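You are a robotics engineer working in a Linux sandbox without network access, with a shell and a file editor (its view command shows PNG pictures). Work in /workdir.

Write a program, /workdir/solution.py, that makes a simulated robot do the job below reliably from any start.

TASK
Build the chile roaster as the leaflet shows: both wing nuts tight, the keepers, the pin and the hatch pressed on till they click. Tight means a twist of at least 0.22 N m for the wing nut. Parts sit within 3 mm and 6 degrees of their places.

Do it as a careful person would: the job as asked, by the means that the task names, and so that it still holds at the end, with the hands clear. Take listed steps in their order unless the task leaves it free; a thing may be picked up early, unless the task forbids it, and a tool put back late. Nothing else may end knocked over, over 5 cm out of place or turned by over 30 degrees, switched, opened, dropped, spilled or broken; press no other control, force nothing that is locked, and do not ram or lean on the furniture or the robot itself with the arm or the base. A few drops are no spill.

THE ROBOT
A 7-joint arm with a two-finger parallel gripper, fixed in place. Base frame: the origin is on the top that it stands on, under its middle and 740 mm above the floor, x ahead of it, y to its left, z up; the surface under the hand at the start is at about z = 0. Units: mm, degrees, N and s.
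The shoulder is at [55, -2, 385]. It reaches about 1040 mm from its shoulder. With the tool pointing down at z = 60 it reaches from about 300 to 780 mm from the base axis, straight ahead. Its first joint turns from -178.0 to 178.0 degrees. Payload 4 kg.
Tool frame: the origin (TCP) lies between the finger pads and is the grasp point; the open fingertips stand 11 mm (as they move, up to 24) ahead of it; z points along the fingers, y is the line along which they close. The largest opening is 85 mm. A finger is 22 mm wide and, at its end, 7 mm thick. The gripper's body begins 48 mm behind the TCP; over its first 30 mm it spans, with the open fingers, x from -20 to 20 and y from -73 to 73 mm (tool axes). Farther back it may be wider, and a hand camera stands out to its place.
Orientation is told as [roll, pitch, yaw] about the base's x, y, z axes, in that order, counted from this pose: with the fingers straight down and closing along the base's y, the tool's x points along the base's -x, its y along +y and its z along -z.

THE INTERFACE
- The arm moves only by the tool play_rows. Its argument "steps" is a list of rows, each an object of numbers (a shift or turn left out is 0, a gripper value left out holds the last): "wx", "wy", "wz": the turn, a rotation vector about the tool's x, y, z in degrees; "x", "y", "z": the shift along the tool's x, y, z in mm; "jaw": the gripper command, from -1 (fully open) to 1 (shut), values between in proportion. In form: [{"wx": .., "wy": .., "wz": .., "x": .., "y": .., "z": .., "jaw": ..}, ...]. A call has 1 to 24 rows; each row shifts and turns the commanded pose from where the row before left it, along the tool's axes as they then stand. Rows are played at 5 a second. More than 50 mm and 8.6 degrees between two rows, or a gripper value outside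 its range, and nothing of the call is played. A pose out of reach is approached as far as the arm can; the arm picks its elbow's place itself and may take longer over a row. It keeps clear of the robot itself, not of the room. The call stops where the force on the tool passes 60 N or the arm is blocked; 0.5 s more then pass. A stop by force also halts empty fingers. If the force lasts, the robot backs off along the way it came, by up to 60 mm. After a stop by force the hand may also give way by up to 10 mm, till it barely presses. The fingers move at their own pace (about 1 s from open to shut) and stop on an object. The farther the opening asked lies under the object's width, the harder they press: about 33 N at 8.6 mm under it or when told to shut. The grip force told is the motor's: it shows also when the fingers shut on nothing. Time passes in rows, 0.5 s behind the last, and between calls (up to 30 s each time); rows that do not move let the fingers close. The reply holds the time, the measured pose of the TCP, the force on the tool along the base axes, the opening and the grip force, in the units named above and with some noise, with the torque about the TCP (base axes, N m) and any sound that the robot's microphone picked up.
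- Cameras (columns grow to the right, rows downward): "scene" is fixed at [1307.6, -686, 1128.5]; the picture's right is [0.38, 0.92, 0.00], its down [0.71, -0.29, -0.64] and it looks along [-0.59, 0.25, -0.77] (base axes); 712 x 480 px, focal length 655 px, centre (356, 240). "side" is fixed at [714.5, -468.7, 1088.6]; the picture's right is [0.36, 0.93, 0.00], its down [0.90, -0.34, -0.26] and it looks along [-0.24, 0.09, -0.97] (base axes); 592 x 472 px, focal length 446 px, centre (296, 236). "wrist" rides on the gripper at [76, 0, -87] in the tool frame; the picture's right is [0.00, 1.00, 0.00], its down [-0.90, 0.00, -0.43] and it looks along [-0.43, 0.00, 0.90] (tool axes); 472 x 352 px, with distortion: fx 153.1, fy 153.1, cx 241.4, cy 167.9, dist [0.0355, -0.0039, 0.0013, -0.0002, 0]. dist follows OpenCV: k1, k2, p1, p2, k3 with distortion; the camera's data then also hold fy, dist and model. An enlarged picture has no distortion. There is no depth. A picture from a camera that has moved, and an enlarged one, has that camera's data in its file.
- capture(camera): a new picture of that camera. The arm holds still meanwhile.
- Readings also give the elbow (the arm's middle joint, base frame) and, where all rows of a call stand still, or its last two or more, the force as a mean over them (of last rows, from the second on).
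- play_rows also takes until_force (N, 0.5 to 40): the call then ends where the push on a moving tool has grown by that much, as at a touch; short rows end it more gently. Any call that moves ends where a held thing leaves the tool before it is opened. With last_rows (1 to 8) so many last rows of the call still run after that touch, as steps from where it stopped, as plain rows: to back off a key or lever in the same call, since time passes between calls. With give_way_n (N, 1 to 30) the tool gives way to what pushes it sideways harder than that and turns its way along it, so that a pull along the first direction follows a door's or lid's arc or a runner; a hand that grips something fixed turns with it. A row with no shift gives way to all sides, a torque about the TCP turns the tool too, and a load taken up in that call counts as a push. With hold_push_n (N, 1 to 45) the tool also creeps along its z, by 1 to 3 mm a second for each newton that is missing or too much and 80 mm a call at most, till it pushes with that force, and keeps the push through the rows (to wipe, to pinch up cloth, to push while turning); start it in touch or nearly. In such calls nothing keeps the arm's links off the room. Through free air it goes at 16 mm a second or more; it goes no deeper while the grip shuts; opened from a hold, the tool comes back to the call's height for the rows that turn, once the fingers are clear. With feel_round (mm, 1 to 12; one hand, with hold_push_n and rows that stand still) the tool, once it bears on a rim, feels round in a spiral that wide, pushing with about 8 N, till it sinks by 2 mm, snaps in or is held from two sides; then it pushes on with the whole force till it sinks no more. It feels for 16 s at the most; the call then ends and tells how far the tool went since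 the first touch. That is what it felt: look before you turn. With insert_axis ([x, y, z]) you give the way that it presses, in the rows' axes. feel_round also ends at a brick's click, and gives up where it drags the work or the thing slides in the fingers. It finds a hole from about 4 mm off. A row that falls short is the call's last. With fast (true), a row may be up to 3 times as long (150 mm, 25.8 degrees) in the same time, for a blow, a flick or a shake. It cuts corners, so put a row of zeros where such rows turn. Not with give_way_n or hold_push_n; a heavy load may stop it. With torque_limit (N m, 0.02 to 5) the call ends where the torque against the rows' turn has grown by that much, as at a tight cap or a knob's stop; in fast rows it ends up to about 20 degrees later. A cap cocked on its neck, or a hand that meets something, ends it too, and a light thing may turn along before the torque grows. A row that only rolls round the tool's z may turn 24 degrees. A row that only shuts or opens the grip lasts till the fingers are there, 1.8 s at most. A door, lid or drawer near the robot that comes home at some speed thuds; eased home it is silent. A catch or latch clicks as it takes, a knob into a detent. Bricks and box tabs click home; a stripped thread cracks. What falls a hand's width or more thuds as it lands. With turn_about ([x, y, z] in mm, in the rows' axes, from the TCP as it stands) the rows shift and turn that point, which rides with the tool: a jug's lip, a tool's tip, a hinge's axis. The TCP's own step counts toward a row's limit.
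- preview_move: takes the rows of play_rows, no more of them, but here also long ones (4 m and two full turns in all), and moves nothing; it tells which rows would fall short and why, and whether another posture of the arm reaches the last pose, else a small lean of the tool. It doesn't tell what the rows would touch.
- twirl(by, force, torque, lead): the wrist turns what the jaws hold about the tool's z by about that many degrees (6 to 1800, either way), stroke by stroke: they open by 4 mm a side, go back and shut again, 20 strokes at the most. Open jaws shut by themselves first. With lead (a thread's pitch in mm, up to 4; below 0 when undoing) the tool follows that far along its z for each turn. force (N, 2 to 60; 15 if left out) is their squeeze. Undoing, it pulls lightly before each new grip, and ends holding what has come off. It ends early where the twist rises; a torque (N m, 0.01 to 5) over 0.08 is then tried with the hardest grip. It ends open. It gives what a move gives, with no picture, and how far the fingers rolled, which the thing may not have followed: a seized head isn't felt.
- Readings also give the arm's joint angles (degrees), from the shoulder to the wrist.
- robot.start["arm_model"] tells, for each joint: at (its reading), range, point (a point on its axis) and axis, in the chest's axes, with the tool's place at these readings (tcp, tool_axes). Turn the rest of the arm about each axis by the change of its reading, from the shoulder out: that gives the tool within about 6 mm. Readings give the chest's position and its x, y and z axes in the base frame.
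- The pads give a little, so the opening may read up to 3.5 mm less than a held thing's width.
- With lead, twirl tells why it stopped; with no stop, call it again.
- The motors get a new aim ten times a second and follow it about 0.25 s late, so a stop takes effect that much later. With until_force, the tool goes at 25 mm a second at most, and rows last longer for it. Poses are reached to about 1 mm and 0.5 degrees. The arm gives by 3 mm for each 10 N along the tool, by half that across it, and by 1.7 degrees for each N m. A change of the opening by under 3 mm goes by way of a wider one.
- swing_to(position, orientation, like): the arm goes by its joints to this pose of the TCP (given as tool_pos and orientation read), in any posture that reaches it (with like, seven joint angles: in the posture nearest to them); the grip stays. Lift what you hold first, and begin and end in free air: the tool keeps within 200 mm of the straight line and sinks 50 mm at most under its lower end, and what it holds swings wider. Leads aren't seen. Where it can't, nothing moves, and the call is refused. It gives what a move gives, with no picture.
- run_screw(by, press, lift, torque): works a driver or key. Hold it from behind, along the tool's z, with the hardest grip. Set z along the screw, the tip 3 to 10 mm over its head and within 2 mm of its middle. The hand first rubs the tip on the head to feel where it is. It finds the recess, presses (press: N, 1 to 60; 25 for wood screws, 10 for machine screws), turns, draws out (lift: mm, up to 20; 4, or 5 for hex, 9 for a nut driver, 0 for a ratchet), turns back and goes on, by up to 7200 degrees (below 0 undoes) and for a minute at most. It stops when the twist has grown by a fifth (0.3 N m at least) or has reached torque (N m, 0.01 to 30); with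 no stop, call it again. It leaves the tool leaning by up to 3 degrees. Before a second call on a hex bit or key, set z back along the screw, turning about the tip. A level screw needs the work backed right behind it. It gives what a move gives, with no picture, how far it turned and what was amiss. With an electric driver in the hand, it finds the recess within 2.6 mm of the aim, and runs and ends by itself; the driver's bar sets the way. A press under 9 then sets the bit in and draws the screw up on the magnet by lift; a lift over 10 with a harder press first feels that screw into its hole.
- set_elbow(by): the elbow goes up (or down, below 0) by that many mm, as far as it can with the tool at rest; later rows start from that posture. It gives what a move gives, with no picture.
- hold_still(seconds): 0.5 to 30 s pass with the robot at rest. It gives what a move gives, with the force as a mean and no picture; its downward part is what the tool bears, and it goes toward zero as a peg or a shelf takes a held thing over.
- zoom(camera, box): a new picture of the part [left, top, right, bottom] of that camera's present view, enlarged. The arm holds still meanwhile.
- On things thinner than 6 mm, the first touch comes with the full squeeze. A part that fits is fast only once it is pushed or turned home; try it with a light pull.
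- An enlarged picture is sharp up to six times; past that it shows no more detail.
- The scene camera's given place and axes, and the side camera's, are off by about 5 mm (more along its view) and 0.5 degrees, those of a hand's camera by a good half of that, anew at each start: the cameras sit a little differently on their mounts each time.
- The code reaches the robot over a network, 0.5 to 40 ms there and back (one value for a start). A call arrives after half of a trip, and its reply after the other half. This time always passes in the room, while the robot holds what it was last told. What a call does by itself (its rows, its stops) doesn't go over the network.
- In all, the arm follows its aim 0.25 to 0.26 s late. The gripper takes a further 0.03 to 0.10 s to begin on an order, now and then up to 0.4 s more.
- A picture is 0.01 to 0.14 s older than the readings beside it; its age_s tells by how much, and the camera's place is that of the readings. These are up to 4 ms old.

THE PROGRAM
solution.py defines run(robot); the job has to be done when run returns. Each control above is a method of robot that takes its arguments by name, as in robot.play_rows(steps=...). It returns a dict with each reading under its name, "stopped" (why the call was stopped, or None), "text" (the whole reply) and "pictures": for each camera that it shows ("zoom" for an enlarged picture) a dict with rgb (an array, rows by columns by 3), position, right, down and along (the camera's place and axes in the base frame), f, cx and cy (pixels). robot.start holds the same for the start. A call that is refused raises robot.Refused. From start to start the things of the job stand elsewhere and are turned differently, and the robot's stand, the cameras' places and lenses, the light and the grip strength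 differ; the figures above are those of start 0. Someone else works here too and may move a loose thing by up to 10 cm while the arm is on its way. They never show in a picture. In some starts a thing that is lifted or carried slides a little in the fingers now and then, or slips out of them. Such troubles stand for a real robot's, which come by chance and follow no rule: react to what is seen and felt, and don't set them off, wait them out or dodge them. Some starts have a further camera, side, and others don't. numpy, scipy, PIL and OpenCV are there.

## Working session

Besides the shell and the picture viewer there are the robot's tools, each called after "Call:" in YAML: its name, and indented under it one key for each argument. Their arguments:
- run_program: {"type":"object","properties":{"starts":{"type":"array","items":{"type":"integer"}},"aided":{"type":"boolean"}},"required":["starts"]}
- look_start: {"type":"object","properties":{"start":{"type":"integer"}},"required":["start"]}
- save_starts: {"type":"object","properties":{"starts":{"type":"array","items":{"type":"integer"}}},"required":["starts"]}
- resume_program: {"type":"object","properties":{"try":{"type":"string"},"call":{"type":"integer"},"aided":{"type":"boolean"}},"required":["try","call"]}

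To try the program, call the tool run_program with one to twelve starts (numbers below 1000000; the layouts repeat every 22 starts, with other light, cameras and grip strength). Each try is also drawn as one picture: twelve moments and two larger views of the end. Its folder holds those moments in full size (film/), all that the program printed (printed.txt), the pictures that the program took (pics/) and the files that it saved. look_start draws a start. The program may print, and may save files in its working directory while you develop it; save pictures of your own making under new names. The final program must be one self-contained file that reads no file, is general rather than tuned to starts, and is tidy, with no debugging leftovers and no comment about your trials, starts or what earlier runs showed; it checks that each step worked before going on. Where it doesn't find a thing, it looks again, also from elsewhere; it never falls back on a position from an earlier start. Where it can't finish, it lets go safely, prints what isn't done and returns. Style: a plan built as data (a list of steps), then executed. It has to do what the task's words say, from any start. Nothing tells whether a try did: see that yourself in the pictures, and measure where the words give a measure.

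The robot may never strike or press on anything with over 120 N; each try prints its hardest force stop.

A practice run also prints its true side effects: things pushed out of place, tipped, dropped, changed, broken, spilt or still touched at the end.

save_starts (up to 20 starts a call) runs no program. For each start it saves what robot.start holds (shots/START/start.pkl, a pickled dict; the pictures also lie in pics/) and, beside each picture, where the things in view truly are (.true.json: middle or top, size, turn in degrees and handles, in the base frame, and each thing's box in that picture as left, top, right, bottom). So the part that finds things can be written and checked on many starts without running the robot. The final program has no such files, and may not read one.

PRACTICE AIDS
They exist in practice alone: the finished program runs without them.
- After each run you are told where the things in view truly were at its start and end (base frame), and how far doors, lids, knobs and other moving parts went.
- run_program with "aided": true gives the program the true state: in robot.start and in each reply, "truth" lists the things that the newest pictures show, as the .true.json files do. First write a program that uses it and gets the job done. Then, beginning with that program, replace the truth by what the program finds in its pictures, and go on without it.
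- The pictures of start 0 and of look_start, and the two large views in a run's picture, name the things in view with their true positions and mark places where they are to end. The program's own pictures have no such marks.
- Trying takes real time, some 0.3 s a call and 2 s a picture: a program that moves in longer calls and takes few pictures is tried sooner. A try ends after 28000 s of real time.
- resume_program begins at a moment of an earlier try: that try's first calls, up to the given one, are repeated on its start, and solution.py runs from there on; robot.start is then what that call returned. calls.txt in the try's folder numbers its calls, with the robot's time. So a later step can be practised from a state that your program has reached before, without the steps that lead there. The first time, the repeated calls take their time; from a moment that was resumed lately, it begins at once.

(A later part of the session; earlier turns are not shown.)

```bash
cd /workdir; cat src/a_geometry.py src/b_models.py
```

```text
import collections
import contextlib
import functools
import heapq
import itertools
import random
import re
from dataclasses import dataclass, field, replace

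import cv2
import numpy as np
from scipy.spatial import ConvexHull
from scipy.spatial.transform import Rotation

cv2.setNumThreads(1)

# ----------------------------------------------------------------------------
# Frames: a pose is a 4 x 4 matrix; lengths are in mm and angles in degrees.
# ----------------------------------------------------------------------------

X, Y, Z = np.eye(3)
ORIGIN = np.eye(4)


def shift(*p):
    T = ORIGIN.copy()
    T[:3, 3] = np.ravel(p)
    return T


def turn(axis, angle=1.0):
    T = ORIGIN.copy()
    T[:3, :3] = cv2.Rodrigues(np.radians(np.asarray(axis, float) * angle))[0]
    return T


def turn_about(point, axis, angle=1.0):
    return shift(point) @ turn(axis, angle) @ shift(-np.asarray(point, float))


def inverse(T):
    U = ORIGIN.copy()
    U[:3, :3] = T[:3, :3].T
    U[:3, 3] = -T[:3, :3].T @ T[:3, 3]
    return U


def apply(T, points):
    return np.asarray(points, float) @ T[:3, :3].T + T[:3, 3]


def rotvec(T):
    return Rotation.from_matrix(T[:3, :3]).as_rotvec(degrees=True)


def norm(v):
    return np.sqrt(np.einsum("...i,...i", v, v))


def cross(a, b):
    (ax, ay, az), (bx, by, bz) = np.transpose(a), np.transpose(b)
    return np.array([ay * bz - az * by, az * bx - ax * bz, ax * by - ay * bx]).T


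def unit(v):
    return v / np.maximum(norm(v), 1e-9)[..., None]


def angle_between(a, b):
    return np.degrees(np.arccos(np.clip(np.dot(unit(a), unit(b)), -1, 1)))


def wrap(angle):
    return (angle + 180) % 360 - 180


def frame(y, z, origin=(0, 0, 0)):
    """The pose with this z axis and, as nearly as can be, this y axis."""
    T, z = shift(origin), unit(np.asarray(z, float))
    x = unit(cross(y, z))
    T[:3, :3] = np.array([x, cross(z, x), z]).T
    return T


def placed(T, position):
    """The pose T, moved without turning to the given position."""
    return shift(np.asarray(position, float) - T[:3, 3]) @ T


def blend(A, B, t):
    """The pose a share t of the way from A to B."""
    return placed(A @ turn(rotvec(inverse(A) @ B), t), (1 - t) * A[:3, 3] + t * B[:3, 3])


def apart(A, B):
    """The distance and the angle between two poses."""
    return norm(A[:3, 3] - B[:3, 3]), norm(rotvec(inverse(A) @ B))


def evenly(items, count):
    return items[np.linspace(0, len(items) - 1, count).astype(int)]


def thinned(poses, angle):
    """The fewest of these poses after the first that lie no more than this angle apart."""
    kept = [poses[0]]
    for pose, following in zip(poses[1:], poses[2:]):
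        if apart(kept[-1], following)[1] > angle:
            kept.append(pose)
    return [*kept[1:], poses[-1]]


# ----------------------------------------------------------------------------
# Shapes: unions of convex pieces, with the edges that a camera can see.
# ----------------------------------------------------------------------------


def box(x, y, z):
    return np.array(list(itertools.product(x, y, z)), float)


def prism(outline, axis, span):
    """A convex outline drawn out along the axis with this index."""
    return np.array([np.insert(np.array(p, float), axis, h) for h in span for p in outline])


def circle(radius, centre=(0, 0), n=16):
    a = (np.arange(n) + 0.5) * 2 * np.pi / n
    return np.c_[np.cos(a), np.sin(a)] * radius + centre


def lathe(profile, axis, centre=(0, 0), n=16):
    """A turned piece from (place along the axis, radius) pairs."""
    return np.vstack([prism(circle(r, centre, n), axis, [h]) for h, r in profile])


def rounded(half_x, half_y, radius):
    ring = circle(radius, n=24)
    return ring + np.sign(ring) * (half_x - radius, half_y - radius)


def mirrored(outline):
    return [(-a, b) for a, b in outline]


class Shape:
    """pieces: (material, corners) pairs; marks: (closed line, normal of its face) pairs."""

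    def __init__(self, pieces, marks=(), step=2.5):
        self.pieces = pieces
        self.corners = np.vstack([corners for _, corners in pieces])
        self.low, self.high = self.corners.min(0), self.corners.max(0)
        self.middle, self.radius = (self.low + self.high) / 2, norm(self.high - self.low) / 2
        self.marks, self.step = marks, step
        self.hulls = [ConvexHull(corners) for _, corners in pieces]
        planes = [np.unique(hull.equations.round(4) + 0.0, axis=0) for hull in self.hulls]
        self.planes = np.vstack(planes).astype(np.float32)
        self.first = np.cumsum([0] + [len(p) for p in planes[:-1]])

    def distance(self, points):
        """A lower bound of each point's distance from the shape, negative inside."""
        height = self.planes[:, :3] @ points.T.astype(np.float32) + self.planes[:, 3:]
        return np.maximum.reduceat(height, self.first).min(0)

    def hides(self, points, eye, slack=0.25):
        """Whether the shape lies between each point and the eye."""
        here = self.planes[:, :3] @ points.T.astype(np.float32) + self.planes[:, 3:] + slack
        there = self.planes[:, :3] @ eye.astype(np.float32)[:, None] + self.planes[:, 3:] + slack
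        t = here / np.where(here == there, 1e-9, here - there)
        enter = np.where(here > 0, np.where(there > 0, 2, t), 0)
        leave = np.where((here <= 0) & (there > 0), t, 1)
        return (np.maximum.reduceat(enter, self.first) < np.minimum.reduceat(leave, self.first)).any(0)

    def edges(self):
        """Samples along all edges: point, direction, both face normals, whether sharp, and whether a fine detail."""
        lines = []
        for hull in self.hulls:
            sharp_from = 25 if len(hull.points) < 24 else 60
            for face, others in enumerate(hull.neighbors):
                for k, other in enumerate(others):
                    n1, n2 = hull.equations[[face, other], :3]
                    if other > face and n1 @ n2 < 0.9995:
                        a, b = hull.points[np.delete(hull.simplices[face], k)]
                        lines.append((a, b, n1, n2, angle_between(n1, n2) > sharp_from, False))
        for line, normal in self.marks:
            fine = np.ptp(line, axis=0).max() < self.radius / 5
            lines += [(a, b, normal, normal, True, fine) for a, b in zip(line, np.roll(line, 1, 0))]
        a, b, n1, n2, sharp, fine = map(np.array, zip(*lines))
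        count = np.maximum(1, norm(b - a) // self.step).astype(int)
        i = np.repeat(np.arange(len(a)), count)
        t = np.concatenate([(np.arange(n) + 0.5) / n for n in count])[:, None]
        P, D, n1, n2, sharp = a[i] + t * (b - a)[i], unit(b - a)[i], n1[i], n2[i], sharp[i]
        is_mark = (n1 == n2).all(1)
        side = cross(D, n1)
        inside = sum(self.distance(P + u * n1 + v * side) < 0 for u, v in circle(0.4, n=12))
        seam = (inside == 6) & (np.sum(n1 * n2, 1) < 0.9) | (inside > 10)
        keep = is_mark | ~seam
        return P[keep], D[keep], n1[keep], n2[keep], sharp[keep], fine[i][keep]

    def facing(self, eye):
        """The numbers of the edge samples that face the eye, and which of all samples are on a rim."""
        P, D, n1, n2, sharp, _ = self.edges
        front1, front2 = np.sum((eye - P) * n1, 1) > 0, np.sum((eye - P) * n2, 1) > 0
        i = np.flatnonzero((front1 != front2) | (sharp & front1))
        return i[norm(cross(D[i], unit(P[i] - eye))) > 0.25], front1 != front2

    def skin(self):
        """Samples over the outer faces: point, normal and material."""
        rng, parts = np.random.default_rng(0), []
        cell = max(self.step, np.sqrt(sum(hull.area for hull in self.hulls) / 900))
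        for (material, _), hull in zip(self.pieces, self.hulls):
            corners = hull.points[hull.simplices]
            area = norm(cross(corners[:, 1] - corners[:, 0], corners[:, 2] - corners[:, 0]))
            i = rng.choice(len(area), int(hull.area / cell ** 2) + 4, p=area / area.sum())
            P = np.einsum("nk,nkd->nd", rng.dirichlet((1, 1, 1), len(i)), corners[i])
            parts.append((P, hull.equations[i, :3], np.full(len(i), material)))
        P, N, material = (np.concatenate(column) for column in zip(*parts))
        keep = self.distance(P + 0.3 * N) > 0
        return P[keep], N[keep], material[keep]

    def cloud(self):
        """Points on corners and edges, where a first touch comes."""
        points = np.vstack([self.corners, self.edges[0]])
        return points[np.unique(points // (1.5 * self.step), axis=0, return_index=True)[1]]


def gap(one, pose, other, other_pose, within):
    """The distance between two placed shapes, if it is under within."""
    least, relative = within, inverse(other_pose) @ pose
    for a, b, T in ((one, other, relative), (other, one, inverse(relative))):
        points = T[:3, :3] @ a.cloud.T + T[:3, 3:]
        near = np.abs(points - b.middle[:, None]) < (b.high - b.middle + within)[:, None]
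        near = near[0] & near[1] & near[2]
        if near.any():
            least = min(least, b.distance(points[:, near].T).min())
    return least


# ----------------------------------------------------------------------------
# The parts of the kit, what stands near them, and the robot's own outline.
# ----------------------------------------------------------------------------

PLATE_TOP = 14.0     # upper face of the base
STUD_X = 126.0       # studs, from the middle of the base
STUD_TOP = 31.5
FOOT_TOP = 19.0      # upper face of an upright's foot on the base
FORK_X = 93.0
FORK_TOP = 126.0
KEEPER_Z = 120.0     # lower face of a keeper on its fork
AXLE_Z = 110.0
HUB_X = 105.0        # inner face of the crank's hub on the axle
HOLE_X = 129.2       # the pin's hole in the axle
AXLE_END = 139.0


def flat(outline, height):
    return prism(outline, 2, [height]), Z


def make_base():
    pieces = [("dark", prism(rounded(155, 70, 15), 2, (10.2, PLATE_TOP)))]
    for s in (-1, 1):
        pieces.append(("steel", lathe([(14, 2.9), (30.5, 2.9), (STUD_TOP, 2.1)], 2, (s * STUD_X, 0), 12)))
        pieces.append(("steel", lathe([(14, 2.9), (35.8, 2.9), (38.2, 2.1)], 2, (s * 64, 0), 12)))
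        for t in (-1, 1):
            pieces.append(("steel", lathe([(14, 2.4), (19, 2.4), (22.3, 1.6)], 2, (s * 110, t * 30), 12)))
    return Shape(pieces, [flat(rounded(52.1, 18.1, 12.6), PLATE_TOP)], 4)


def make_upright():
    """Origin: under the stud's hole. The foot points along x."""
    plate = (-35.9, -30.1)
    leg = [(45, 4.8), (16.9, 87.3), (0, 87.3), (0, 82.8), (32.9, 4.8)]
    prong = [(16.9, 87.3), (16.9, 112), (8.3, 112), (4.7, 104), (4.7, 87.3)]
    pieces = [box((-35.9, 20), (-45, 45), (0, 4.8)), box(plate, (-35, 35), (4.8, 17.5)), box(plate, (-16.9, 16.9), (74, 92))]
    pieces += [prism(outline, 0, plate) for outline in (leg, mirrored(leg), prong, mirrored(prong))]
    holes = [flat(circle(r, centre), 4.8) for r, centre in ((3.6, (0, 0)), (3, (-16, 30)), (3, (-16, -30)))]
    return Shape([("red", piece) for piece in pieces], holes)


def make_nut():
    wing = [(6.6, 3), (11.7, 4.1), (17.8, 12), (17.9, 20.5), (16.8, 22), (12, 22), (6.1, 12.3)]
    pieces = [lathe([(0, 7.6), (12.2, 6.4)], 2, n=20)] + [prism(w, 1, (-1.6, 1.6)) for w in (wing, mirrored(wing))]
    bore = [flat(circle(3.4), 12.2), (prism(circle(3.4), 2, [0]), -Z)]
    return Shape([("steel", piece) for piece in pieces], bore, 1.2)


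def make_spreader():
    pieces = [box((-74.9, 74.9), (-26.9, 26.9), (13.9, 16))]
    pieces += [box((-74.9, 74.9), (s * 26.9, s * 24.8), (0, 13.9)) for s in (-1, 1)]
    holes = [circle(3.9, (s * 64, 0), 8) for s in (-1, 1)]
    holes += [circle(3, (12 * i, 14 * j), 8) for i in range(-4, 5) for j in (-1, 0, 1)]
    marks = [flat(hole, 16) for hole in holes] + [(prism(hole, 2, [13.9]), -Z) for hole in holes]
    return Shape([("tan", piece) for piece in pieces], marks, 3)


def make_drum():
    """Origin: the middle of the cage. The square end of the axle points along x."""
    hexagon = [(52.7 * np.cos(a), 52.7 * np.sin(a)) for a in np.radians(np.arange(0, 360, 60))]
    square = np.vstack([box((103, 135), (-4.1, 4.1), (-4.1, 4.1)), box([AXLE_END], (-3, 3), (-3, 3))])
    pieces = [("mesh", prism(hexagon, 0, (-65, 65))), ("steel", square)]
    for s in (-1, 1):
        pieces.append(("steel", lathe([(s * 65, 7.9), (s * 88.7, 7.9)], 0)))
        pieces.append(("steel", lathe([(s * 88.7, 3.9), (s * 103.5, 3.9)], 0)))
    opening = [(-52.4, -19.1), (52.4, -19.1), (52.4, 19.1), (-52.4, 19.1)]
    return Shape(pieces, [flat(opening, 45.7), flat(circle(2.2, (HOLE_X, 0), 12), 4.1)], 3)


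def make_crank():
    """Origin: the hub's inner face. The handle points along x and the arm hangs along -z."""
    bore = [(-5, -5), (5, -5), (5, 5), (-5, 5)]
    handle = [(14.8, 5.8), (22.2, 9.2), (59.2, 9.2), (64, 8.3), (65.5, 6.3)]
    return Shape([("dark", lathe([(0, 10.1), (1, 11.1), (14, 11.1), (15, 10.1)], 0, n=20)),
                  ("dark", box((9.9, 14.8), (-6.8, 6.8), (-56.7, -8))),
                  ("wood", lathe(handle, 0, (0, -50), 20))],
                 [(prism(bore, 0, [0]), -X), (prism(bore, 0, [15]), X)], 2)


def make_pin():
    """Origin: the tip. The head is up."""
    return Shape([("steel", lathe([(0, 1.1), (1.5, 1.7), (14, 1.7)], 2, n=12)),
                  ("gold", lathe([(14, 4.8), (15, 4.8), (17, 3.4)], 2)),
                  ("gold", lathe([(17, 3.4), (22.5, 3.4)], 2)),
                  ("gold", lathe([(22.5, 3.4), (26.2, 6.9), (35.7, 6.9), (37.2, 6)], 2, n=20))], step=1.2)


def make_hatch():
    return Shape([("steel", box((-57.9, 57.9), (-23.7, 23.7), (6.8, 8.3))),
                  ("steel", box((-51, 51), (-18, 18), (0, 6.8))),
                  ("dark", lathe([(8.3, 4.9), (14, 4.9)], 2)),
                  ("wood", lathe([(14, 7), (16.2, 10), (28.2, 10), (30.1, 8.5)], 2, n=20))])


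def make_holder():
    pieces = [box((-35, 35), (-45, 45), (0, 11)), box((-34.7, -21.2), (8.2, 31.8), (11, 92)),
              lathe([(-21.2, 4.2), (13.8, 4.2)], 0, (20, 80)), box((6.2, 23.8), (-38.9, -21.2), (11, 28)),
              box((22.5, 34.9), (8.4, 31.6), (11, 19.3))]
    return Shape([("wood", piece) for piece in pieces], [flat(circle(2.2, (15, -30), 12), 28)])


def make_leaflet():
    """Origin: the middle of the lower edge. The printed side faces -y."""
    lean = shift(0, 0, 2) @ turn(X, 60)
    panels = [(-200 + 101 * i, 8 + 87.5 * j) for i in range(4) for j in (1, 2)] + [(-200, 8)]
    frames = [[(x, y), (x + 101, y), (x + 101, y + 87.5), (x, y + 87.5)] for x, y in panels]
    frames.append([(-99, 8), (204, 8), (204, 95.5), (-99, 95.5)])
    marks = [(apply(lean, prism(np.array(frame) - (2, 0), 2, [0])), lean[:3, 2]) for frame in frames]
    return Shape([("paper", apply(lean, box((-210, 210), (0, 300), (-3, 0))))], marks, 8)


def tip_reach(width):
    """How far the fingertips stand ahead of the TCP at this opening."""
    return -33.3 + np.sqrt(57.4 ** 2 - (width / 2 - 5.7) ** 2)


@functools.lru_cache(64)
def make_hand(width, whole=True):
    """The gripper in the tool frame at this opening; whole adds the wrist and the cameras."""
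    y, z = width / 2, tip_reach(width)
    swing = np.arctan2(36.8, 44.0) - np.arctan2(y - 5.7, z + 33.3) - 0.12
    knuckle = (30.6 + 31.7 * np.cos(swing), -83.5 + 31.7 * np.sin(swing))
    inner, outer = (y + 7.5, z - 44.5), (y + 25.5, z - 51)

    def link(a, b, half):
        return np.vstack([circle(6.3, a, 8), circle(6.3, b, 8)]), half

    finger = [([(y, z), (y + 7, z), (y + 7, z - 37.5), (y, z - 37.5)], 11),
              ([(y + 7, z - 4), (y + 12, z - 7), (y + 14.5, z - 39), (y + 7, z - 39)], 7.5),
              link(inner, outer, 13.5), link((13.2, -77.5), inner, 19.5),
              link(knuckle, outer, 13.5), link((30.6, -83.5), knuckle, 10)]
    pieces = [prism(side, 0, (-half, half)) for outline, half in finger for side in (outline, mirrored(outline))]
    pieces.append(prism([(20, -63), (44, -86), (38, -104), *mirrored([(20, -63), (44, -86), (38, -104)])], 0, (-20, 20)))
    if whole:
        pieces += [lathe([(-100, 38), (-140, 39), (-310, 44)], 2, n=12), box((62, 96), (-14, 14), (-114, -81)),
                   box((30, 74), (-46, 46), (-190, -140)), box((-53, -30), (-15, 15), (-124, -83))]
    return Shape([("dark", piece) for piece in pieces], step=4)


SHAPES = {
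    "base": make_base(), "upright": make_upright(), "nut": make_nut(), "spreader": make_spreader(),
    "drum": make_drum(), "keeper": Shape([("gold", box((-7.6, 7.6), (-21.7, 21.7), (0, 17)))], step=1.5),
    "crank": make_crank(), "pin": make_pin(), "hatch": make_hatch(), "holder": make_holder(),
    "leaflet": make_leaflet(),
    "stand": Shape([("dark", box((-86, 123), (-131, 210), (70, 101))), ("steel", lathe([(0, 105), (70, 105)], 2)),
                    ("dark", lathe([(101, 44), (120, 44)], 2, (-53, 170))),
                    ("dark", lathe([(120, 26), (900, 26)], 2, (-53, 170))),
                    ("steel", lathe([(101, 48), (430, 48)], 2, (60, 0)))], step=8),
}
```

```bash
cd /workdir; cat src/f_grips.py
```

```text
# ----------------------------------------------------------------------------
# How parts rest and are gripped, and the search for grips that lead a part to its place.
# ----------------------------------------------------------------------------

STAND_OFF = 70.0     # the hand comes in along its fingers from this far
REGRIP_COST = 12.0
STANDING = ("base", "holder", "leaflet")     # these are always found upright on the table


def resting(kind, down):
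    """The pose over the origin of a part that lies on the face of its hull nearest to this direction."""
    shape = SHAPES[kind]
    faces = ConvexHull(shape.corners).equations[:, :3]
    down = faces[np.argmax(faces @ unit(np.array(down, float)))] if np.count_nonzero(down) > 1 else down
    pose = turn(unit(cross(down, -Z) + 1e-6 * X), angle_between(down, -Z)) @ shift(-shape.middle)
    return shift(0, 0, -lowest([(shape, pose)])) @ pose


def make_rests():
    """For each part, the firm poses that it may be put down in, and others that it may be found in."""
    faces = {
        "upright": ([-Z, -X, (0, 0.97, 0.25), (0, -0.97, 0.25)], [(0.9, 0, 0.45)]),
        "nut": ([-Z], [(0.3, 0.95, 0.1), (-0.3, 0.95, 0.1), Y, Z]),
        "spreader": ([-Z, Z, Y], []),
        "drum": ([-Z, Z, *((0, s * 0.87, t * 0.5) for s in (-1, 1) for t in (-1, 1))], []),
        "keeper": ([-Z, Z, X], [Y]),
        "crank": ([(0.02, 1, -0.04), (0.02, -1, -0.04), (-0.98, 0, -0.2)], [-Z, -X]),
        "pin": ([X, Z], [-Z]),
        "hatch": ([-Z], [(0, 0.8, 0.6), (0.4, 0, 0.9)]),
    }
    firm, other = ({kind: [resting(kind, down) for down in groups[i]] for kind, groups in faces.items()} for i in (0, 1))
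    return firm | {kind: [ORIGIN] for kind in STANDING}, other | {kind: [] for kind in STANDING}


FIRM_RESTS, OTHER_RESTS = make_rests()


@dataclass(eq=False)
class Grip:
    """pose: the tool in the part's frame. Only a grip that is exact serves to fit the part."""
    pose: np.ndarray
    width: float
    spare: float
    cost: float
    exact: bool


def grips(centre, across, toward, width, depths, leans=range(-165, 181, 15), sides=(0,), spare=(22, 10), cost=0.0, exact=True):
    """Grips that close along across, with the fingertips each of the depths past the centre."""
    for sign, lean, side, (i, depth), (j, extra) in itertools.product((1, -1), leans, sides, enumerate(depths), enumerate(spare)):
        pose = frame(sign * across, apply(turn(across, lean), toward), centre) @ shift(side, 0, depth - tip_reach(width))
        yield Grip(pose, width, min(extra, 85 - width), cost + 0.6 * i + 0.8 * j + abs(side) / 8, exact)


def round_grips(centre, axis, width, depths, **options):
    """The grips across a round piece, from all sides."""
    first = cross(axis, Y)
    return [grip for angle in range(0, 180, 30) for grip in grips(centre, apply(turn(axis, angle), first), -axis, width, depths, **options)]


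def make_grips():
    edgewise = (0, -7, 7)
    return {
        "upright": [*grips((-33, 0, 85), X, -Z, 5.8, (14,), spare=(30, 14)),
                    *grips((-33, 0, 100), Y, -Z, 33.8, (10, 1), cost=2, exact=False),
                    *grips((6, 0, 2.4), Z, -X, 4.8, (12,), range(-60, 61, 15), exact=False),
                    *(grip for s in (-1, 1) for grip in grips((-2, s * 30, 2.4), Z, -s * Y, 4.8, (10,), range(-90, 91, 15), exact=False))],
        "nut": [*grips((0, 0, 8), Y, -Z, 14, (5, 1, -3), range(-60, 61, 15)),
                *grips((0, 0, 16), X, -Z, 35.6, (10, 4), sides=edgewise, cost=0.5)],
        "spreader": [grip for x in (0, -16, 16) for grip in grips((x, 0, 9), Y, -Z, 53.8, (6, 2, -2), cost=abs(x) / 30)]
        + [grip for x in (-52, 52) for grip in grips((x, 0, 9), Y, -Z, 53.8, (6, 2, -2), range(-45, 46, 15), cost=1, exact=False)]
        + [grip for s in (-1, 1) for grip in grips((0, s * 16, 8), Z, -s * Y, 16, (6,), range(-60, 61, 15), exact=False)],
        "drum": [grip for s in (-1, 1) for grip in grips((s * 58.7, 0, 45.7), X, -Z, 12.6, (26, 16), range(-20, 21, 10), spare=(20, 10))]
        + [grip for s in (-1, 1) for grip in round_grips((s * 78, 0, 0), X, 15.8, (9,), leans=(-90, 90), cost=3, exact=False)],
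        "keeper": [*grips((0, 0, 10), Y, -Z, 43.8, (7, 3), sides=edgewise),
                   *grips((0, 0, 10), X, -Z, 15.2, (7, 3), sides=edgewise, cost=0.5),
                   *grips((0, 0, 8.5), Z, X, 17, (5,), exact=False)],
        "crank": [*round_grips((12, 0, 0), X, 22.2, (8, 4), leans=(-90, -75, -60, -45, 45, 60, 75, 90)),
                  *round_grips((38, 0, -50), X, 18.4, (7, 3, -0.5), leans=range(-105, 106, 15), cost=1),
                  *grips((7.5, 0, 0), X, -Z, 15, (8, 4), range(-105, 106, 15), cost=1, exact=False),
                  *round_grips((54, 0, -50), X, 18.4, (10, 5), leans=range(-60, 61, 15), cost=1.5)],
        "pin": [*round_grips((0, 0, 31), Z, 14, (7, 3.5), sides=edgewise), *round_grips((0, 0, 28.5), Z, 14, (5,), cost=1),
                *round_grips((0, 0, 28.5), Z, 14, (5,), leans=(-135, -120, 120, 135), sides=(-6.5, 6.5), exact=False)],
        "hatch": round_grips((0, 0, 22), Z, 20, (10, 6, 2), leans=range(-75, 76, 15))
        + [*grips((0, 0, 7), Y, -Z, 47.4, (5,), sides=(0, -20, 20), cost=2, exact=False)],
        "holder": [*grips((-28, 20, 76), Y, -Z, 23.6, (12,), range(-60, 61, 15))],
    }


GRIPS = make_grips()


def pinch(points, tip):
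    """The middle and width of these points, in the tool's axes, short of this depth, and how askew the pads would meet them."""
    points = points[points[:, 2] < tip]
    low, high = points[:, 1].min(), points[:, 1].max()
    one, other = (points[np.abs(points[:, 1] - side) < 0.7][:, ::2] for side in (low, high))
    offset = np.maximum(0, np.maximum(one.min(0) - other.max(0), other.min(0) - one.max(0)))
    return (low + high) / 2, high - low, norm(offset) / (high - low + 1)


def rough_grips(thing):
    """Grips from above on any piece of a thing, however it lies, that the pads meet squarely and well within their edges."""
    cloud, found = np.vstack([thing.shape.cloud, thing.shape.skin[0]]), []
    slants = [(0, 0), *itertools.product((15, 30, 45), range(0, 360, 45))]
    for (lean, heading), spin in itertools.product(slants, range(0, 180, 12)):
        axes = placed(inverse(thing.pose), 0 * X) @ turn(Z, heading) @ turn(Y, lean) @ turn(Z, spin) @ DOWN
        points = cloud @ axes[:3, :3]
        for x, depth in itertools.product(np.linspace(points[:, 0].min() - 3, points[:, 0].max() + 3, 7), (6, 9, 13, 20)):
            inner, band = (points[np.abs(points[:, 0] - x) < half] for half in (9, 11))
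            tip = inner[:, 2].min() + depth
            (y, width, askew), held = pinch(band, tip), pinch(inner, tip - 2)[1]
            if 2.5 < width < min(held + 0.7, 76) and askew < 0.25:
                cost = 8 * askew + (lean / 32) ** 2 + 12 / depth + abs(x - points[:, 0].mean()) / 15
                pose = axes @ shift(x, y, tip - tip_reach(width))
                found += [Grip(pose @ turn(Z, side), width, spare, cost + 8 / spare, False) for side in (0, 180) for spare in (12, 6)]
    return sorted(found, key=lambda grip: grip.cost + random.random() / 2)


@functools.cache
def suits(kind, grip):
    """Whether the shut hand keeps off the rest of the part; the drum is hollow."""
    return kind == "drum" and grip.exact or gap(hand_at(grip.width + 1), grip.pose, SHAPES[kind], ORIGIN, 1) > -0.2


@dataclass(eq=False)
class Station:
    """A part's place in its host's frame, the direction that it comes in along, and how far it goes in.

    The part may be let go as much as slack short of its place.
    """
    host: Thing
    place: np.ndarray
    along: np.ndarray = field(default_factory=lambda: -Z)
    stroke: float = 25.0
    cost: float = 0.0
    slack: float = 0.0

    @property
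    def pose(self):
        return self.host.pose @ self.place

    @property
    def way(self):
        return self.host.pose[:3, :3] @ self.along

    @property
    def release(self):
        return replace(self, place=shift(-self.slack * self.along) @ self.place)


def awkwardness(cell, thing, station, grip, least=1.4):
    """How tight or strained it is to hold the thing at the station with this grip; None if under least mm are left."""
    tool = station.pose @ grip.pose
    shut, opened = hand_at(grip.width + 1), hand_at(grip.width + grip.spare)
    if lowest([(shut, tool), (opened, tool)]) < least:
        return None
    back, lifted = tool @ shift(0, 0, -STAND_OFF), shift(-station.way * (station.stroke + 15)) @ tool
    postures = [posture(pose) for pose in (tool, back, lifted)]
    if any(q is None or abs(q[6] - postures[0][6]) > 70 for q in postures):
        return None
    shapes = [(opened, tool + t * (back - tool)) for t in (0, 0.2, 0.4, 0.7, 1)]
    shapes += [(shut, tool + t * (lifted - tool)) for t in np.linspace(0, 1, int(station.stroke / 10) + 3)]
    room = cell.room(shapes, 10, [thing])
    if room < least or not all(cell.arm_is_free(q) for q in postures[:2]):
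        return None
    q = postures[0]
    return (10 - room) ** 2 / 25 + max(0, abs(q[6]) - 135) / 25 + max(0, 28 - q[3]) / 20 + abs(q[2]) / 50


def can_grip(cell, thing, pose):
    """Whether an easy grip would take the thing at this pose."""
    station = Station(cell.one("stand"), pose, stroke=6)
    easy = [grip for grip in GRIPS[thing.kind] if grip.cost < 1.5 and grip.pose[:3, 2] @ pose[2, :3] < -0.7]
    return any(suits(thing.kind, grip) and awkwardness(cell, thing, station, grip) is not None for grip in easy)


def find_route(cell, thing, start, stops, goals):
    """The easiest way from start to one of the goals: its cost, its first grip and the station that this leads to.

    The search runs over grips and stations in turn; what a link really costs is worked out when its turn comes.
    """
    family = GRIPS[thing.kind]
    fingers, own = np.array([grip.pose[:3, 2] for grip in family]), np.array([grip.cost for grip in family])
    order, queue, done = itertools.count(), [], set()

    @functools.cache
    def leaning(station):
        lean = np.degrees(np.arccos(np.clip(-fingers @ station.pose[2, :3], -1, 1)))
        return np.where(lean < (92 if station in goals else 66), (lean / 32) ** 2 + station.cost, np.inf)

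    def links(node, cost):
        """The links that lead on from a station or a grip's number, the most promising first."""
        if isinstance(node, Station):
            costs = cost + leaning(node) + own
            for i in np.argsort(costs + to_goal):
                yield costs[i] + to_goal[i], costs[i], i, node, i
        else:
            for group, extra in ((goals * family[node].exact, 0), (stops, REGRIP_COST)):
                for station in sorted(group, key=lambda station: leaning(station)[node]):
                    if leaning(station)[node] < np.inf:
                        yield (cost + extra + leaning(station)[node],) * 2 + (station, station.release, node)

    def offer(source, path):
        link = next(source, None)
        if link is not None and link[0] < 4 * REGRIP_COST:
            heapq.heappush(queue, (link[0], next(order), *link[1:], path, source))

    to_goal = np.min([leaning(goal) for goal in goals], 0) + [0 if grip.exact else np.inf for grip in family]
    to_goal = np.minimum(to_goal, REGRIP_COST)
    offer(links(start, 0.0), ())
    done.add(start)
    best = (np.inf,)
    for tries in itertools.count():
        if not queue or queue[0][0] > best[0] - tries / 120:
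            break
        total, _, cost, node, station, i, path, source = heapq.heappop(queue)
        if source is not None:
            offer(source, path)
            extra = awkwardness(cell, thing, station, family[i]) if node not in done and suits(thing.kind, family[i]) else None
            if extra is not None and node in goals:
                best = min(best, (cost + extra, next(order), family[path[0]], (*path, node)[1]))
            elif extra is not None:
                heapq.heappush(queue, (total + extra, next(order), cost + extra, node, station, i, path, None))
        elif node not in done:
            done.add(node)
            offer(links(node, cost), (*path, node))
    if best[0] == np.inf:
        raise Setback(f"no grip leads the {thing.kind} to its place")
    return best[0], *best[2:]
```

```bash
cd /workdir; cat src/h_skills.py
```

```text
# ----------------------------------------------------------------------------
# Fetching a part and fitting it, and setting things right after a setback.
# ----------------------------------------------------------------------------

GIVE = 0.7           # the arm gives by up to so many mm for each N
HOME = 3.5           # a part that stops this near to its place is taken to be in


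class Fitter:
    """parts: what is fitted so far, by name; jobs: the work on each nut. The part in hand goes from source to goal."""

    def __init__(self, robot):
        self.cell = Cell(robot)
        self.arm, self.eyes = self.cell.arm, Eyes(self.cell)
        self.survey, self.parts, self.jobs = Survey(self.eyes), {}, {}
        self.grip = self.source = self.goal = self.holder_home = None
        self.heard = 0

    def carry_on(self):
        """Notes where the held thing is now, and checks that it is still held."""
        thing = self.cell.held
        thing.pose = self.arm.pose @ self.cell.in_hand
        if self.arm.is_empty or "left the tool" in (self.arm.stopped or ""):
            raise Setback(f"the {thing.kind} slipped out")

    def present_grip(self):
        return replace(self.grip, pose=inverse(self.cell.in_hand))

    def take_hold(self, thing):
        cell, arm, grip = self.cell, self.arm, self.grip
        arm.open(grip.width + grip.spare)
        cell.travel(thing.pose @ grip.pose @ shift(0, 0, -STAND_OFF))
        if not thing.host:
            self.eyes.confirm(thing)
        tool = thing.pose @ grip.pose
        arm.move(tool @ shift(0, 0, 10 - STAND_OFF))
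        arm.line(tool, 5, rest=1, until_force=6)
        if apart(arm.pose, tool)[0] < 4:
            arm.shut()
        note("gripped", arm.width, grip.width, (inverse(tool) @ arm.pose)[:3, 3], arm.force)
        if abs(arm.width - grip.width) > 3.5:
            self.open_and_leave()
            if not thing.host:
                cell.things.remove(thing)
            raise Setback(f"the fingers missed the {thing.kind}")
        cell.in_hand = shift((inverse(arm.pose) @ tool)[:3, 3] * (1, 0, 1)) @ inverse(grip.pose)

    def open_and_leave(self):
        self.arm.open(self.grip.width + self.grip.spare)
        self.cell.held = None
        self.arm.move(self.arm.pose @ shift(0, 0, -STAND_OFF), 15, rest=2)

    def pick(self, thing):
        """Grips the thing and lifts it off its station, but not into anything that stands over it."""
        cell, arm = self.cell, self.arm
        self.take_hold(thing)
        cell.held = thing
        path = [shift(-self.source.way * up) @ arm.aim for up in np.arange(1.5, self.source.stroke + 16, 2)]
        rooms = [cell.room(cell.moving(tool), 4) for tool in path] + [-np.inf]
        top = next(i for i, room in enumerate(rooms) if room > 0 and rooms[i + 1] < min(room - 0.2, 3) or i == len(path) - 1)
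        arm.move(path[top], 10, rest=2)

    def stops(self, thing, rests=FIRM_RESTS):
        """Stations on the table where the thing may be put down to be gripped anew. A lying pin is lower than a slanted fingertip."""
        cell, stations = self.cell, []
        for (cost, spot), rest, yaw in itertools.product(cell.free_spots(thing), rests[thing.kind], range(0, 360, 45)):
            spins, slack = (range(0, 360, 30), 8.5) if thing.kind == "pin" and abs(rest[2, 2]) < 0.5 else ([0], 0)
            place = shift(*spot, 0) @ turn(Z, yaw) @ rest
            stations += [Station(cell.one("stand"), place @ turn(Z, spin), stroke=10, cost=cost, slack=slack) for spin in spins]
        return [station for station in stations if cell.room([(thing.shape, station.pose)], 8, [thing]) >= 8]

    def shifts(self, thing):
        """Moves over the table after which a thing can be gripped, or at least drawn nearer, with their costs."""
        cell, inward = self.cell, unit((SHOULDER - thing.middle) * (1, 1, 0))

        def is_open(start, move):
            return cell.room([(thing.shape, shift(start + t * move) @ thing.pose) for t in np.arange(1, 7) / 6], 3, [thing]) >= 3

        for move in prism([point for radius in (30, 50, 80, 130) for point in circle(radius, n=18)], 2, [0]):
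            cost = cell.spot_costs(thing, (thing.middle + move)[None, :2], -30)[0]
            if cost < np.inf and is_open(0, move):
                ends = [shift(move - short * unit(move)) @ turn_about(thing.middle, Z, angle) @ thing.pose
                        for short, angle in ((8, 0), (18, 15), (18, -15))]
                misses = sum(not can_grip(cell, thing, end) for end in ends)
                if misses < 3 or any(is_open(move, apply(turn(Z, angle), 130 * inward)) for angle in (0, 25, -25)):
                    yield cost + 1.7 * misses, move

    def shoves(self, thing):
        """Ways to shift a thing with the shut fingertips: the tool at the start and the move, the best first."""
        cell, hand, tools = self.cell, hand_at(0), []
        aside = cross(unit((thing.middle - SHOULDER) * (1, 1, 0)), Z)
        for lean, slant, spin in itertools.product(range(0, 70, 10), range(-32, 33, 8), (0, 90, -90)):
            tool = turn(Z, slant) @ turn(aside, lean) @ frame(aside, -Z) @ turn(Z, spin)
            tool = placed(tool, thing.middle - apply(tool, (0, 0, tip_reach(0))))
            tool = shift(0, 0, 3 - lowest([(hand, tool)])) @ tool
            if cell.can_reach(tool) and apply(tool, (0, 0, tip_reach(0)))[2] < 14:
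                tools.append(((lean / 40) ** 2 + abs(slant) / 60 + abs(spin) / 200, tool))
        pairs = itertools.product(tools, self.shifts(thing))
        for (_, tool), (_, move) in sorted(pairs, key=lambda pair: pair[0][0] + pair[1][0]):
            while posture(tool) is not None and gap(hand, tool, thing.shape, thing.pose, 5) < 5:
                tool = shift(-2 * unit(move)) @ tool
            path = [shift(share * move + up * Z) @ tool for share in (0, 1, 0.4, 0.7) for up in (0, 30)]
            if all(cell.room([(hand, step)], 4, [thing]) >= 4 and cell.can_reach(step) for step in path):
                yield tool, move

    def shove(self, things):
        """Shifts one of these things, which no grip can take as they lie, to a better place; it is then to be found anew."""
        cell, arm = self.cell, self.arm
        for thing, tool, move in ((thing, *shove) for thing in things for shove in self.shoves(thing)):
            arm.shut()
            cell.travel(shift(0, 0, 30) @ tool)
            if arm.line(tool, 5, until_force=4):
                arm.line(shift(move + Z) @ tool, 5, until_force=9)
            note("shove", move, arm.pose[:3, 3] - tool[:3, 3], angle_between(tool[:3, 2], -Z), arm.force, arm.stopped)
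            arm.move(shift(30 * Z - 4 * unit(move)) @ arm.pose, 10)
            return cell.things.remove(thing)
        if not self.make_way(things[0]):
            cell.things.remove(things[0])

    def rescue(self, thing):
        """Takes a thing that lies awkwardly with any grip that there is room for, and sets it aside; returns whether there was one."""
        source = Station(self.cell.one("stand"), thing.pose, stroke=6)
        for grip in rough_grips(thing):
            if awkwardness(self.cell, thing, source, grip, 0.8) is not None and suits(thing.kind, grip):
                self.source, self.grip, self.goal = source, grip, source
                note("rescue", thing.kind, grip.width, grip.cost, angle_between((thing.pose @ grip.pose)[:3, 2], -Z))
                self.pick(thing)
                self.set_aside()
                return True
        return False

    def make_way(self, thing):
        """Sets the holder aside if it is bare and stands next to this thing; returns whether it did."""
        for holder in self.cell.every("holder"):
            bare = self.cell.room([(holder.shape, holder.pose)], 3, [holder]) >= 3
            if bare and self.holder_home is None and 0 < norm(holder.middle - thing.middle) < 200:
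                self.holder_home = Station(self.cell.one("stand"), holder.pose, stroke=10)
                self.fetch("holder", self.stops(holder))
                self.put_down(self.goal)
                return True
        return False

    def put_holder_back(self):
        holders, home = self.cell.every("holder"), self.holder_home
        if home and not any(max(apart(holder.pose, home.pose)) < 12 for holder in holders):
            self.fetch("holder", [home])
            self.put_down(home)

    def route(self, thing, goals):
        """The cost of taking this thing to a goal, the station it starts from, the first grip and where that leads."""
        source = Station(self.cell.one("stand"), thing.pose, stroke=6)
        if apart(thing.pose, goals[0].pose)[0] < goals[0].stroke:
            source = replace(goals[0], place=inverse(goals[0].host.pose) @ thing.pose)
        cost, grip, station = find_route(self.cell, thing, source, self.stops(thing), goals)
        return cost, source, grip, station

    def fetch(self, kind, goals):
        """Takes the handiest loose part of this kind, with a grip that suits one of the goals."""
        loose = [thing for thing in self.cell.every(kind) if not thing.host]
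        if not loose:
            raise Setback(f"no {kind} is found")
        loose = [thing for thing in loose if apart(thing.pose, goals[0].pose)[0] < 60] or loose
        for _ in range(5):
            routes = []
            for thing in loose:
                with contextlib.suppress(Setback):
                    routes.append((*self.route(thing, goals), thing))
            if not routes:
                if not any(self.rescue(thing) for thing in loose):
                    break
                continue
            _, self.source, self.grip, self.goal, thing = min(routes, key=lambda route: route[0])
            note("route", kind, _, "lean", angle_between((thing.pose @ self.grip.pose)[:3, 2], -Z), angle_between((self.goal.pose @ self.grip.pose)[:3, 2], -Z), self.grip.width, self.grip.spare, self.goal in goals)
            self.pick(thing)
            if self.goal in goals:
                return thing
            self.put_down(self.goal)
            loose = [thing]
        self.shove(loose)
        raise Setback(f"no grip leads the {kind} to its place")

    def tool_for(self, station, short):
        return shift(-station.way * short) @ station.pose @ inverse(self.cell.in_hand)

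    def offset(self, station):
        """How far the held thing is short of the station, and beside the way there."""
        self.carry_on()
        miss = self.cell.held.pose[:3, 3] - station.pose[:3, 3]
        return -miss @ station.way, miss - station.way * (miss @ station.way)

    def hover(self, station):
        """A pose of the tool short of the station, raised as far as need be for its camera to see what it holds."""
        cell, options = self.cell, []
        for up in (0, 25, 50):
            tool = shift(0, 0, up) @ self.tool_for(station, station.stroke + 14)
            cell.held.pose = tool @ cell.in_hand
            if not up or cell.can_reach(tool):
                options.append((self.eyes.share_seen("wrist", cell.held, tool) - up / 300, up, tool))
        note("hover", [option[0] for option in options])
        return max(options)[2]

    def centre_on(self, station, onward, aside=0 * X):
        """Moves the held thing onward, and most of the way to the station's axis or to a line this far aside of it."""
        self.arm.move(shift(station.way * onward + 0.7 * (aside - self.offset(station)[1])) @ self.arm.aim, 5, rest=1)

    def bring(self, station):
        """Takes the held thing to just short of where it goes in, by what the cameras see of both."""
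        cell = self.cell
        cell.travel(self.hover(station))
        self.carry_on()
        self.eyes.sight()
        if awkwardness(cell, cell.held, station, self.present_grip(), -2) is None:
            raise Setback(f"the {cell.held.kind} has slid too far in the fingers")
        self.arm.move(self.tool_for(station, station.stroke + 7), 8, rest=1)
        for _ in range(2):
            self.centre_on(station, 2)
        note("over", self.offset(station))

    def push(self, station, force, past, stride=2.5, **options):
        """Moves the held thing in until it meets this force or is this far past its place; returns how far short it is."""
        arm = self.arm
        arm.line(shift(station.way * (self.offset(station)[0] + past)) @ arm.aim, stride, until_force=force, **options)
        note("pushed", force, self.offset(station), arm.force, arm.width, arm.stopped and arm.stopped[18:50])
        return self.offset(station)[0]

    def let_go(self, lead):
        """Opens the fingers with the tool's aim this far ahead of the tool, and draws back."""
        self.arm.move(placed(self.arm.aim, self.arm.pose[:3, 3] + lead), rest=1)
        self.carry_on()
        self.open_and_leave()

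    def put_down(self, station):
        """Lowers the held thing until it bears, or the fingertips all but touch the table."""
        thing = self.cell.held
        self.cell.travel(self.tool_for(station, station.stroke + 20))
        self.push(station, 2.5, min(8, lowest([(hand_at(self.arm.width), self.tool_for(station, 0))]) - 0.5))
        self.let_go(0 * Z)
        thing.pose = placed(station.pose, (*thing.pose[:2, 3], station.pose[2, 3]))
        self.eyes.confirm(thing)

    def has_clicked(self):
        """Whether the part that is being put in was last heard to click."""
        return self.arm.sounds[self.heard:][-1:] in (["snap"], ["click"])

    def side_steps(self, station):
        """Lifts the held part off the rim where it has caught, and sets it over a new spot each time that it's asked."""
        ring = prism(circle(1.4, n=7)[[0, 3, 6, 2, 5, 1, 4]], 2, [0])
        for aside in [0 * X, *apply(frame(station.pose[:3, 1], station.way), ring)]:
            self.centre_on(station, -2.5, aside)
            self.centre_on(station, 0.5, aside)
            yield True

    def press_home(self, station, click):
        """Presses the held part in, trying and feeling for its place if need be; returns whether it is in."""
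        arm, side_steps = self.arm, self.side_steps(station)
        short = self.push(station, 4, 5)
        while short > station.stroke - 3.5 and next(side_steps, False):
            short = self.push(station, 3, 5, 1.5)
        if short > HOME and not self.has_clicked():
            arm.press(station.way, 9, feel_round=3)
            short = self.offset(station)[0]
            note("felt", self.offset(station), arm.force, arm.stopped, arm.sounds)
        for force in (10, 16, 26):
            if click and not self.has_clicked() and -HOME - 1.5 < short < HOME + 3:
                short = self.push(station, force, min(short, 0) + 2 + force * GIVE)
        return self.has_clicked() if click else abs(short) < HOME

    def relieve(self, station, unloaded):
        """Yields to what pushes the held part across its way."""
        arm = self.arm
        for _ in range(4):
            arm.follow([arm.aim], rest=2)
            load = arm.force - unloaded
            load -= station.way * (load @ station.way)
            note("  load", load @ station.pose[:3, :3], self.offset(station)[1] @ station.pose[:3, :3])
            if norm(load) < 1.2:
                return
            arm.move(shift(0.25 * load) @ arm.aim)

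    def slide_home(self, station):
        """Slides the held part, which meets no stop, to its place; returns whether it is there."""
        arm, side_steps = self.arm, self.side_steps(station)
        arm.follow([arm.aim], rest=3)
        unloaded, short = arm.force, self.offset(station)[0]
        for _ in range(16):
            before, short = short, self.push(station, 2.5, 0, 1.5)
            self.relieve(station, unloaded)
            caught = before - short < 0.7 and short > station.stroke - 6
            if abs(short) < 0.8 or caught and not next(side_steps, False):
                break
        note("slid", self.offset(station))
        return abs(self.offset(station)[0]) < 2

    def draw_back(self, station):
        self.arm.move(shift(-station.way * (station.stroke + 14 - self.offset(station)[0])) @ self.arm.aim, 5)

    def insert(self, station, step):
        for _ in range(3):
            self.bring(station)
            self.heard = len(self.arm.sounds)
            if self.slide_home(station) if step.slides else self.press_home(station, step.click):
                return
            self.draw_back(station)
        raise Setback(f"the {step.kind} doesn't go in")

    def mount(self, step):
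        cell, host = self.cell, self.parts[step.host]
        goals = [Station(host, step.place @ turn(Z, angle), step.along, step.stroke) for angle in step.twins]
        if host.kind == "drum":
            self.eyes.examine(host)
        if all(thing.host for thing in cell.every(step.kind)):
            cell.things.append(Thing(step.kind, goals[0].pose))
            self.eyes.inspect(cell.things[-1], goals[0])
        thing = self.fetch(step.kind, goals)
        station = self.goal
        self.insert(station, step)
        self.let_go(station.way * 1.8 * step.click)
        if host.kind == "drum":
            self.eyes.examine(host)
        self.eyes.inspect(thing, station)
        off = norm(apply(thing.pose, [0 * X, thing.shape.middle]) - apply(station.pose, [0 * X, thing.shape.middle])).min()
        tilt = angle_between(thing.pose[:3, 2], station.pose[:3, 2])
        note("sits", off, tilt, self.arm.sounds[self.heard:])
        if not (off < 10 and self.has_clicked() if step.click else off < HOME and tilt < 7 + 4 * step.slides):
            raise Setback(f"the {step.kind} doesn't sit right")
        thing.pose, thing.host, self.parts[step.name] = station.pose, host, thing

    def steer(self, thing, place):
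        """Grips a part of the drum as before, turns the drum level by it and lets it go at this place on the drum."""
        drum = thing.host
        level = drum.pose @ turn(X, -drum.lean)
        self.take_hold(thing)
        self.arm.line(level @ place @ inverse(self.cell.in_hand), 1.5, rest=2)
        self.open_and_leave()
        self.cell.move(drum, level)

    def set_true(self, crank):
        """Sets the crank right where it has shifted or turned as it was let go; it always droops a little."""
        drum = crank.host
        place, hub = inverse(drum.pose) @ crank.pose, 7.5 * X
        for _ in range(2):
            views = self.eyes.examine(drum)
            guesses = [drum.pose @ place @ turn(Y, 4) @ turn(X, angle) for angle in (0, 7, -7)]
            body = self.eyes.refit(crank, views, (6, 4, 4, 2, 1, 1), guesses, axes=drum.pose[:3, :3], pivot=hub)
            error = inverse(drum.pose @ place) @ body.pose
            note("true", apply(error, hub) - hub, rotvec(error), drum.lean, body.support, body.samples)
            if body.support < 0.8 or body.samples < 120:
                return
            crank.pose = body.pose
            if abs(apply(error, hub) - hub)[0] < 1.5 and abs(rotvec(error)[2]) < 2 and abs(drum.lean) < 5:
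                return
            self.steer(crank, place)

    def level(self, hatch):
        """Turns the drum by the hatch's knob until the hatch is uppermost."""
        drum = hatch.host
        for _ in range(3):
            self.eyes.examine(drum)
            note("lean", drum.lean)
            if abs(drum.lean) < 3:
                return
            self.steer(hatch, inverse(drum.pose) @ hatch.pose)

    def press_again(self, thing):
        """Presses on the top of a fitted part with the shut fingertips."""
        cell, arm = self.cell, self.arm
        station = Station(thing, ORIGIN, stroke=0)
        tips = [shift(0, 0, thing.shape.high[2]) @ turn(Z, spin) @ turn(Y, lean) @ DOWN @ shift(0, 0, -tip_reach(0))
                for lean in (0, 10, -10) for spin in range(0, 360, 45)]
        tip = next((tip for tip in tips if awkwardness(cell, thing, station, Grip(tip, 0, 0, 0, False), 3) is not None), None)
        if tip is None:
            raise Setback(f"there is no room to press the {thing.kind}")
        arm.shut()
        cell.travel(shift(0, 0, 12) @ thing.pose @ tip)
        arm.line(shift(0, 0, -9) @ thing.pose @ tip, 1.5, until_force=8)
        note("pressed", thing.kind, (arm.pose @ inverse(tip) @ inverse(thing.pose))[:3, 3], arm.force, arm.sounds)
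        arm.move(shift(0, 0, 25) @ arm.pose, 10)

    def set_aside(self):
        """Puts the held thing down: in a firm rest if its grip allows that, else where it was, else in any rest."""
        cell, thing, grip = self.cell, self.cell.held, self.present_grip()

        def leaning(station):
            return angle_between((station.pose @ grip.pose)[:3, 2], -Z)

        was = [self.source] if self.source is not self.goal and self.source.host.kind == "stand" else []
        for stations in (self.stops(thing), was, self.stops(thing, OTHER_RESTS)):
            for station in sorted(stations, key=lambda station: station.cost + (leaning(station) / 32) ** 2):
                if leaning(station) < 70 and awkwardness(cell, thing, station.release, grip, 0.3) is not None:
                    return self.put_down(station)
        hanging = self.arm.pose @ cell.in_hand
        low = lowest([(thing.shape, hanging)])
        self.put_down(Station(cell.one("stand"), placed(hanging, (*cell.free_spots(thing)[0][1], hanging[2, 3] - low))))

    def rise(self):
        """Takes the hand straight up, as far as it can, clear of all that stands on the table."""
        arm = self.arm
        for rise in np.arange(ALL_CLEAR + 70 - lowest(self.cell.moving(arm.pose)), 5, -25):
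            if self.cell.can_reach(shift(0, 0, rise) @ arm.pose):
                return arm.line(shift(0, 0, rise) @ arm.pose, 5, until_force=15)

    def empty_hand(self):
        """Puts down what the hand holds, or notes where it has dropped, and takes the hand clear."""
        cell, arm, thing, goal = self.cell, self.arm, self.cell.held, self.goal
        if thing:
            arm.shut()
            beyond = apart(arm.pose @ cell.in_hand, goal.pose)[0] - goal.stroke
            caught = abs(arm.width - self.grip.width) > 3.5 and cell.room([(hand_at(arm.width), arm.pose)], 2) < 2
            if caught:
                self.open_and_leave()
            if caught or arm.is_empty:
                cell.held = None
                if beyond < 30 and goal.host.kind != "stand":
                    with contextlib.suppress(Setback):
                        self.eyes.inspect(thing, goal)
                else:
                    cell.things.remove(thing)
            else:
                if beyond < 5:
                    self.draw_back(goal)
                self.set_aside()
        self.rise()

    def recover(self):
        place = self.arm.pose[:3, 3]
        if self.grip:
            self.grip.cost += 1
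        self.empty_hand()
        self.survey.recheck(place)
```

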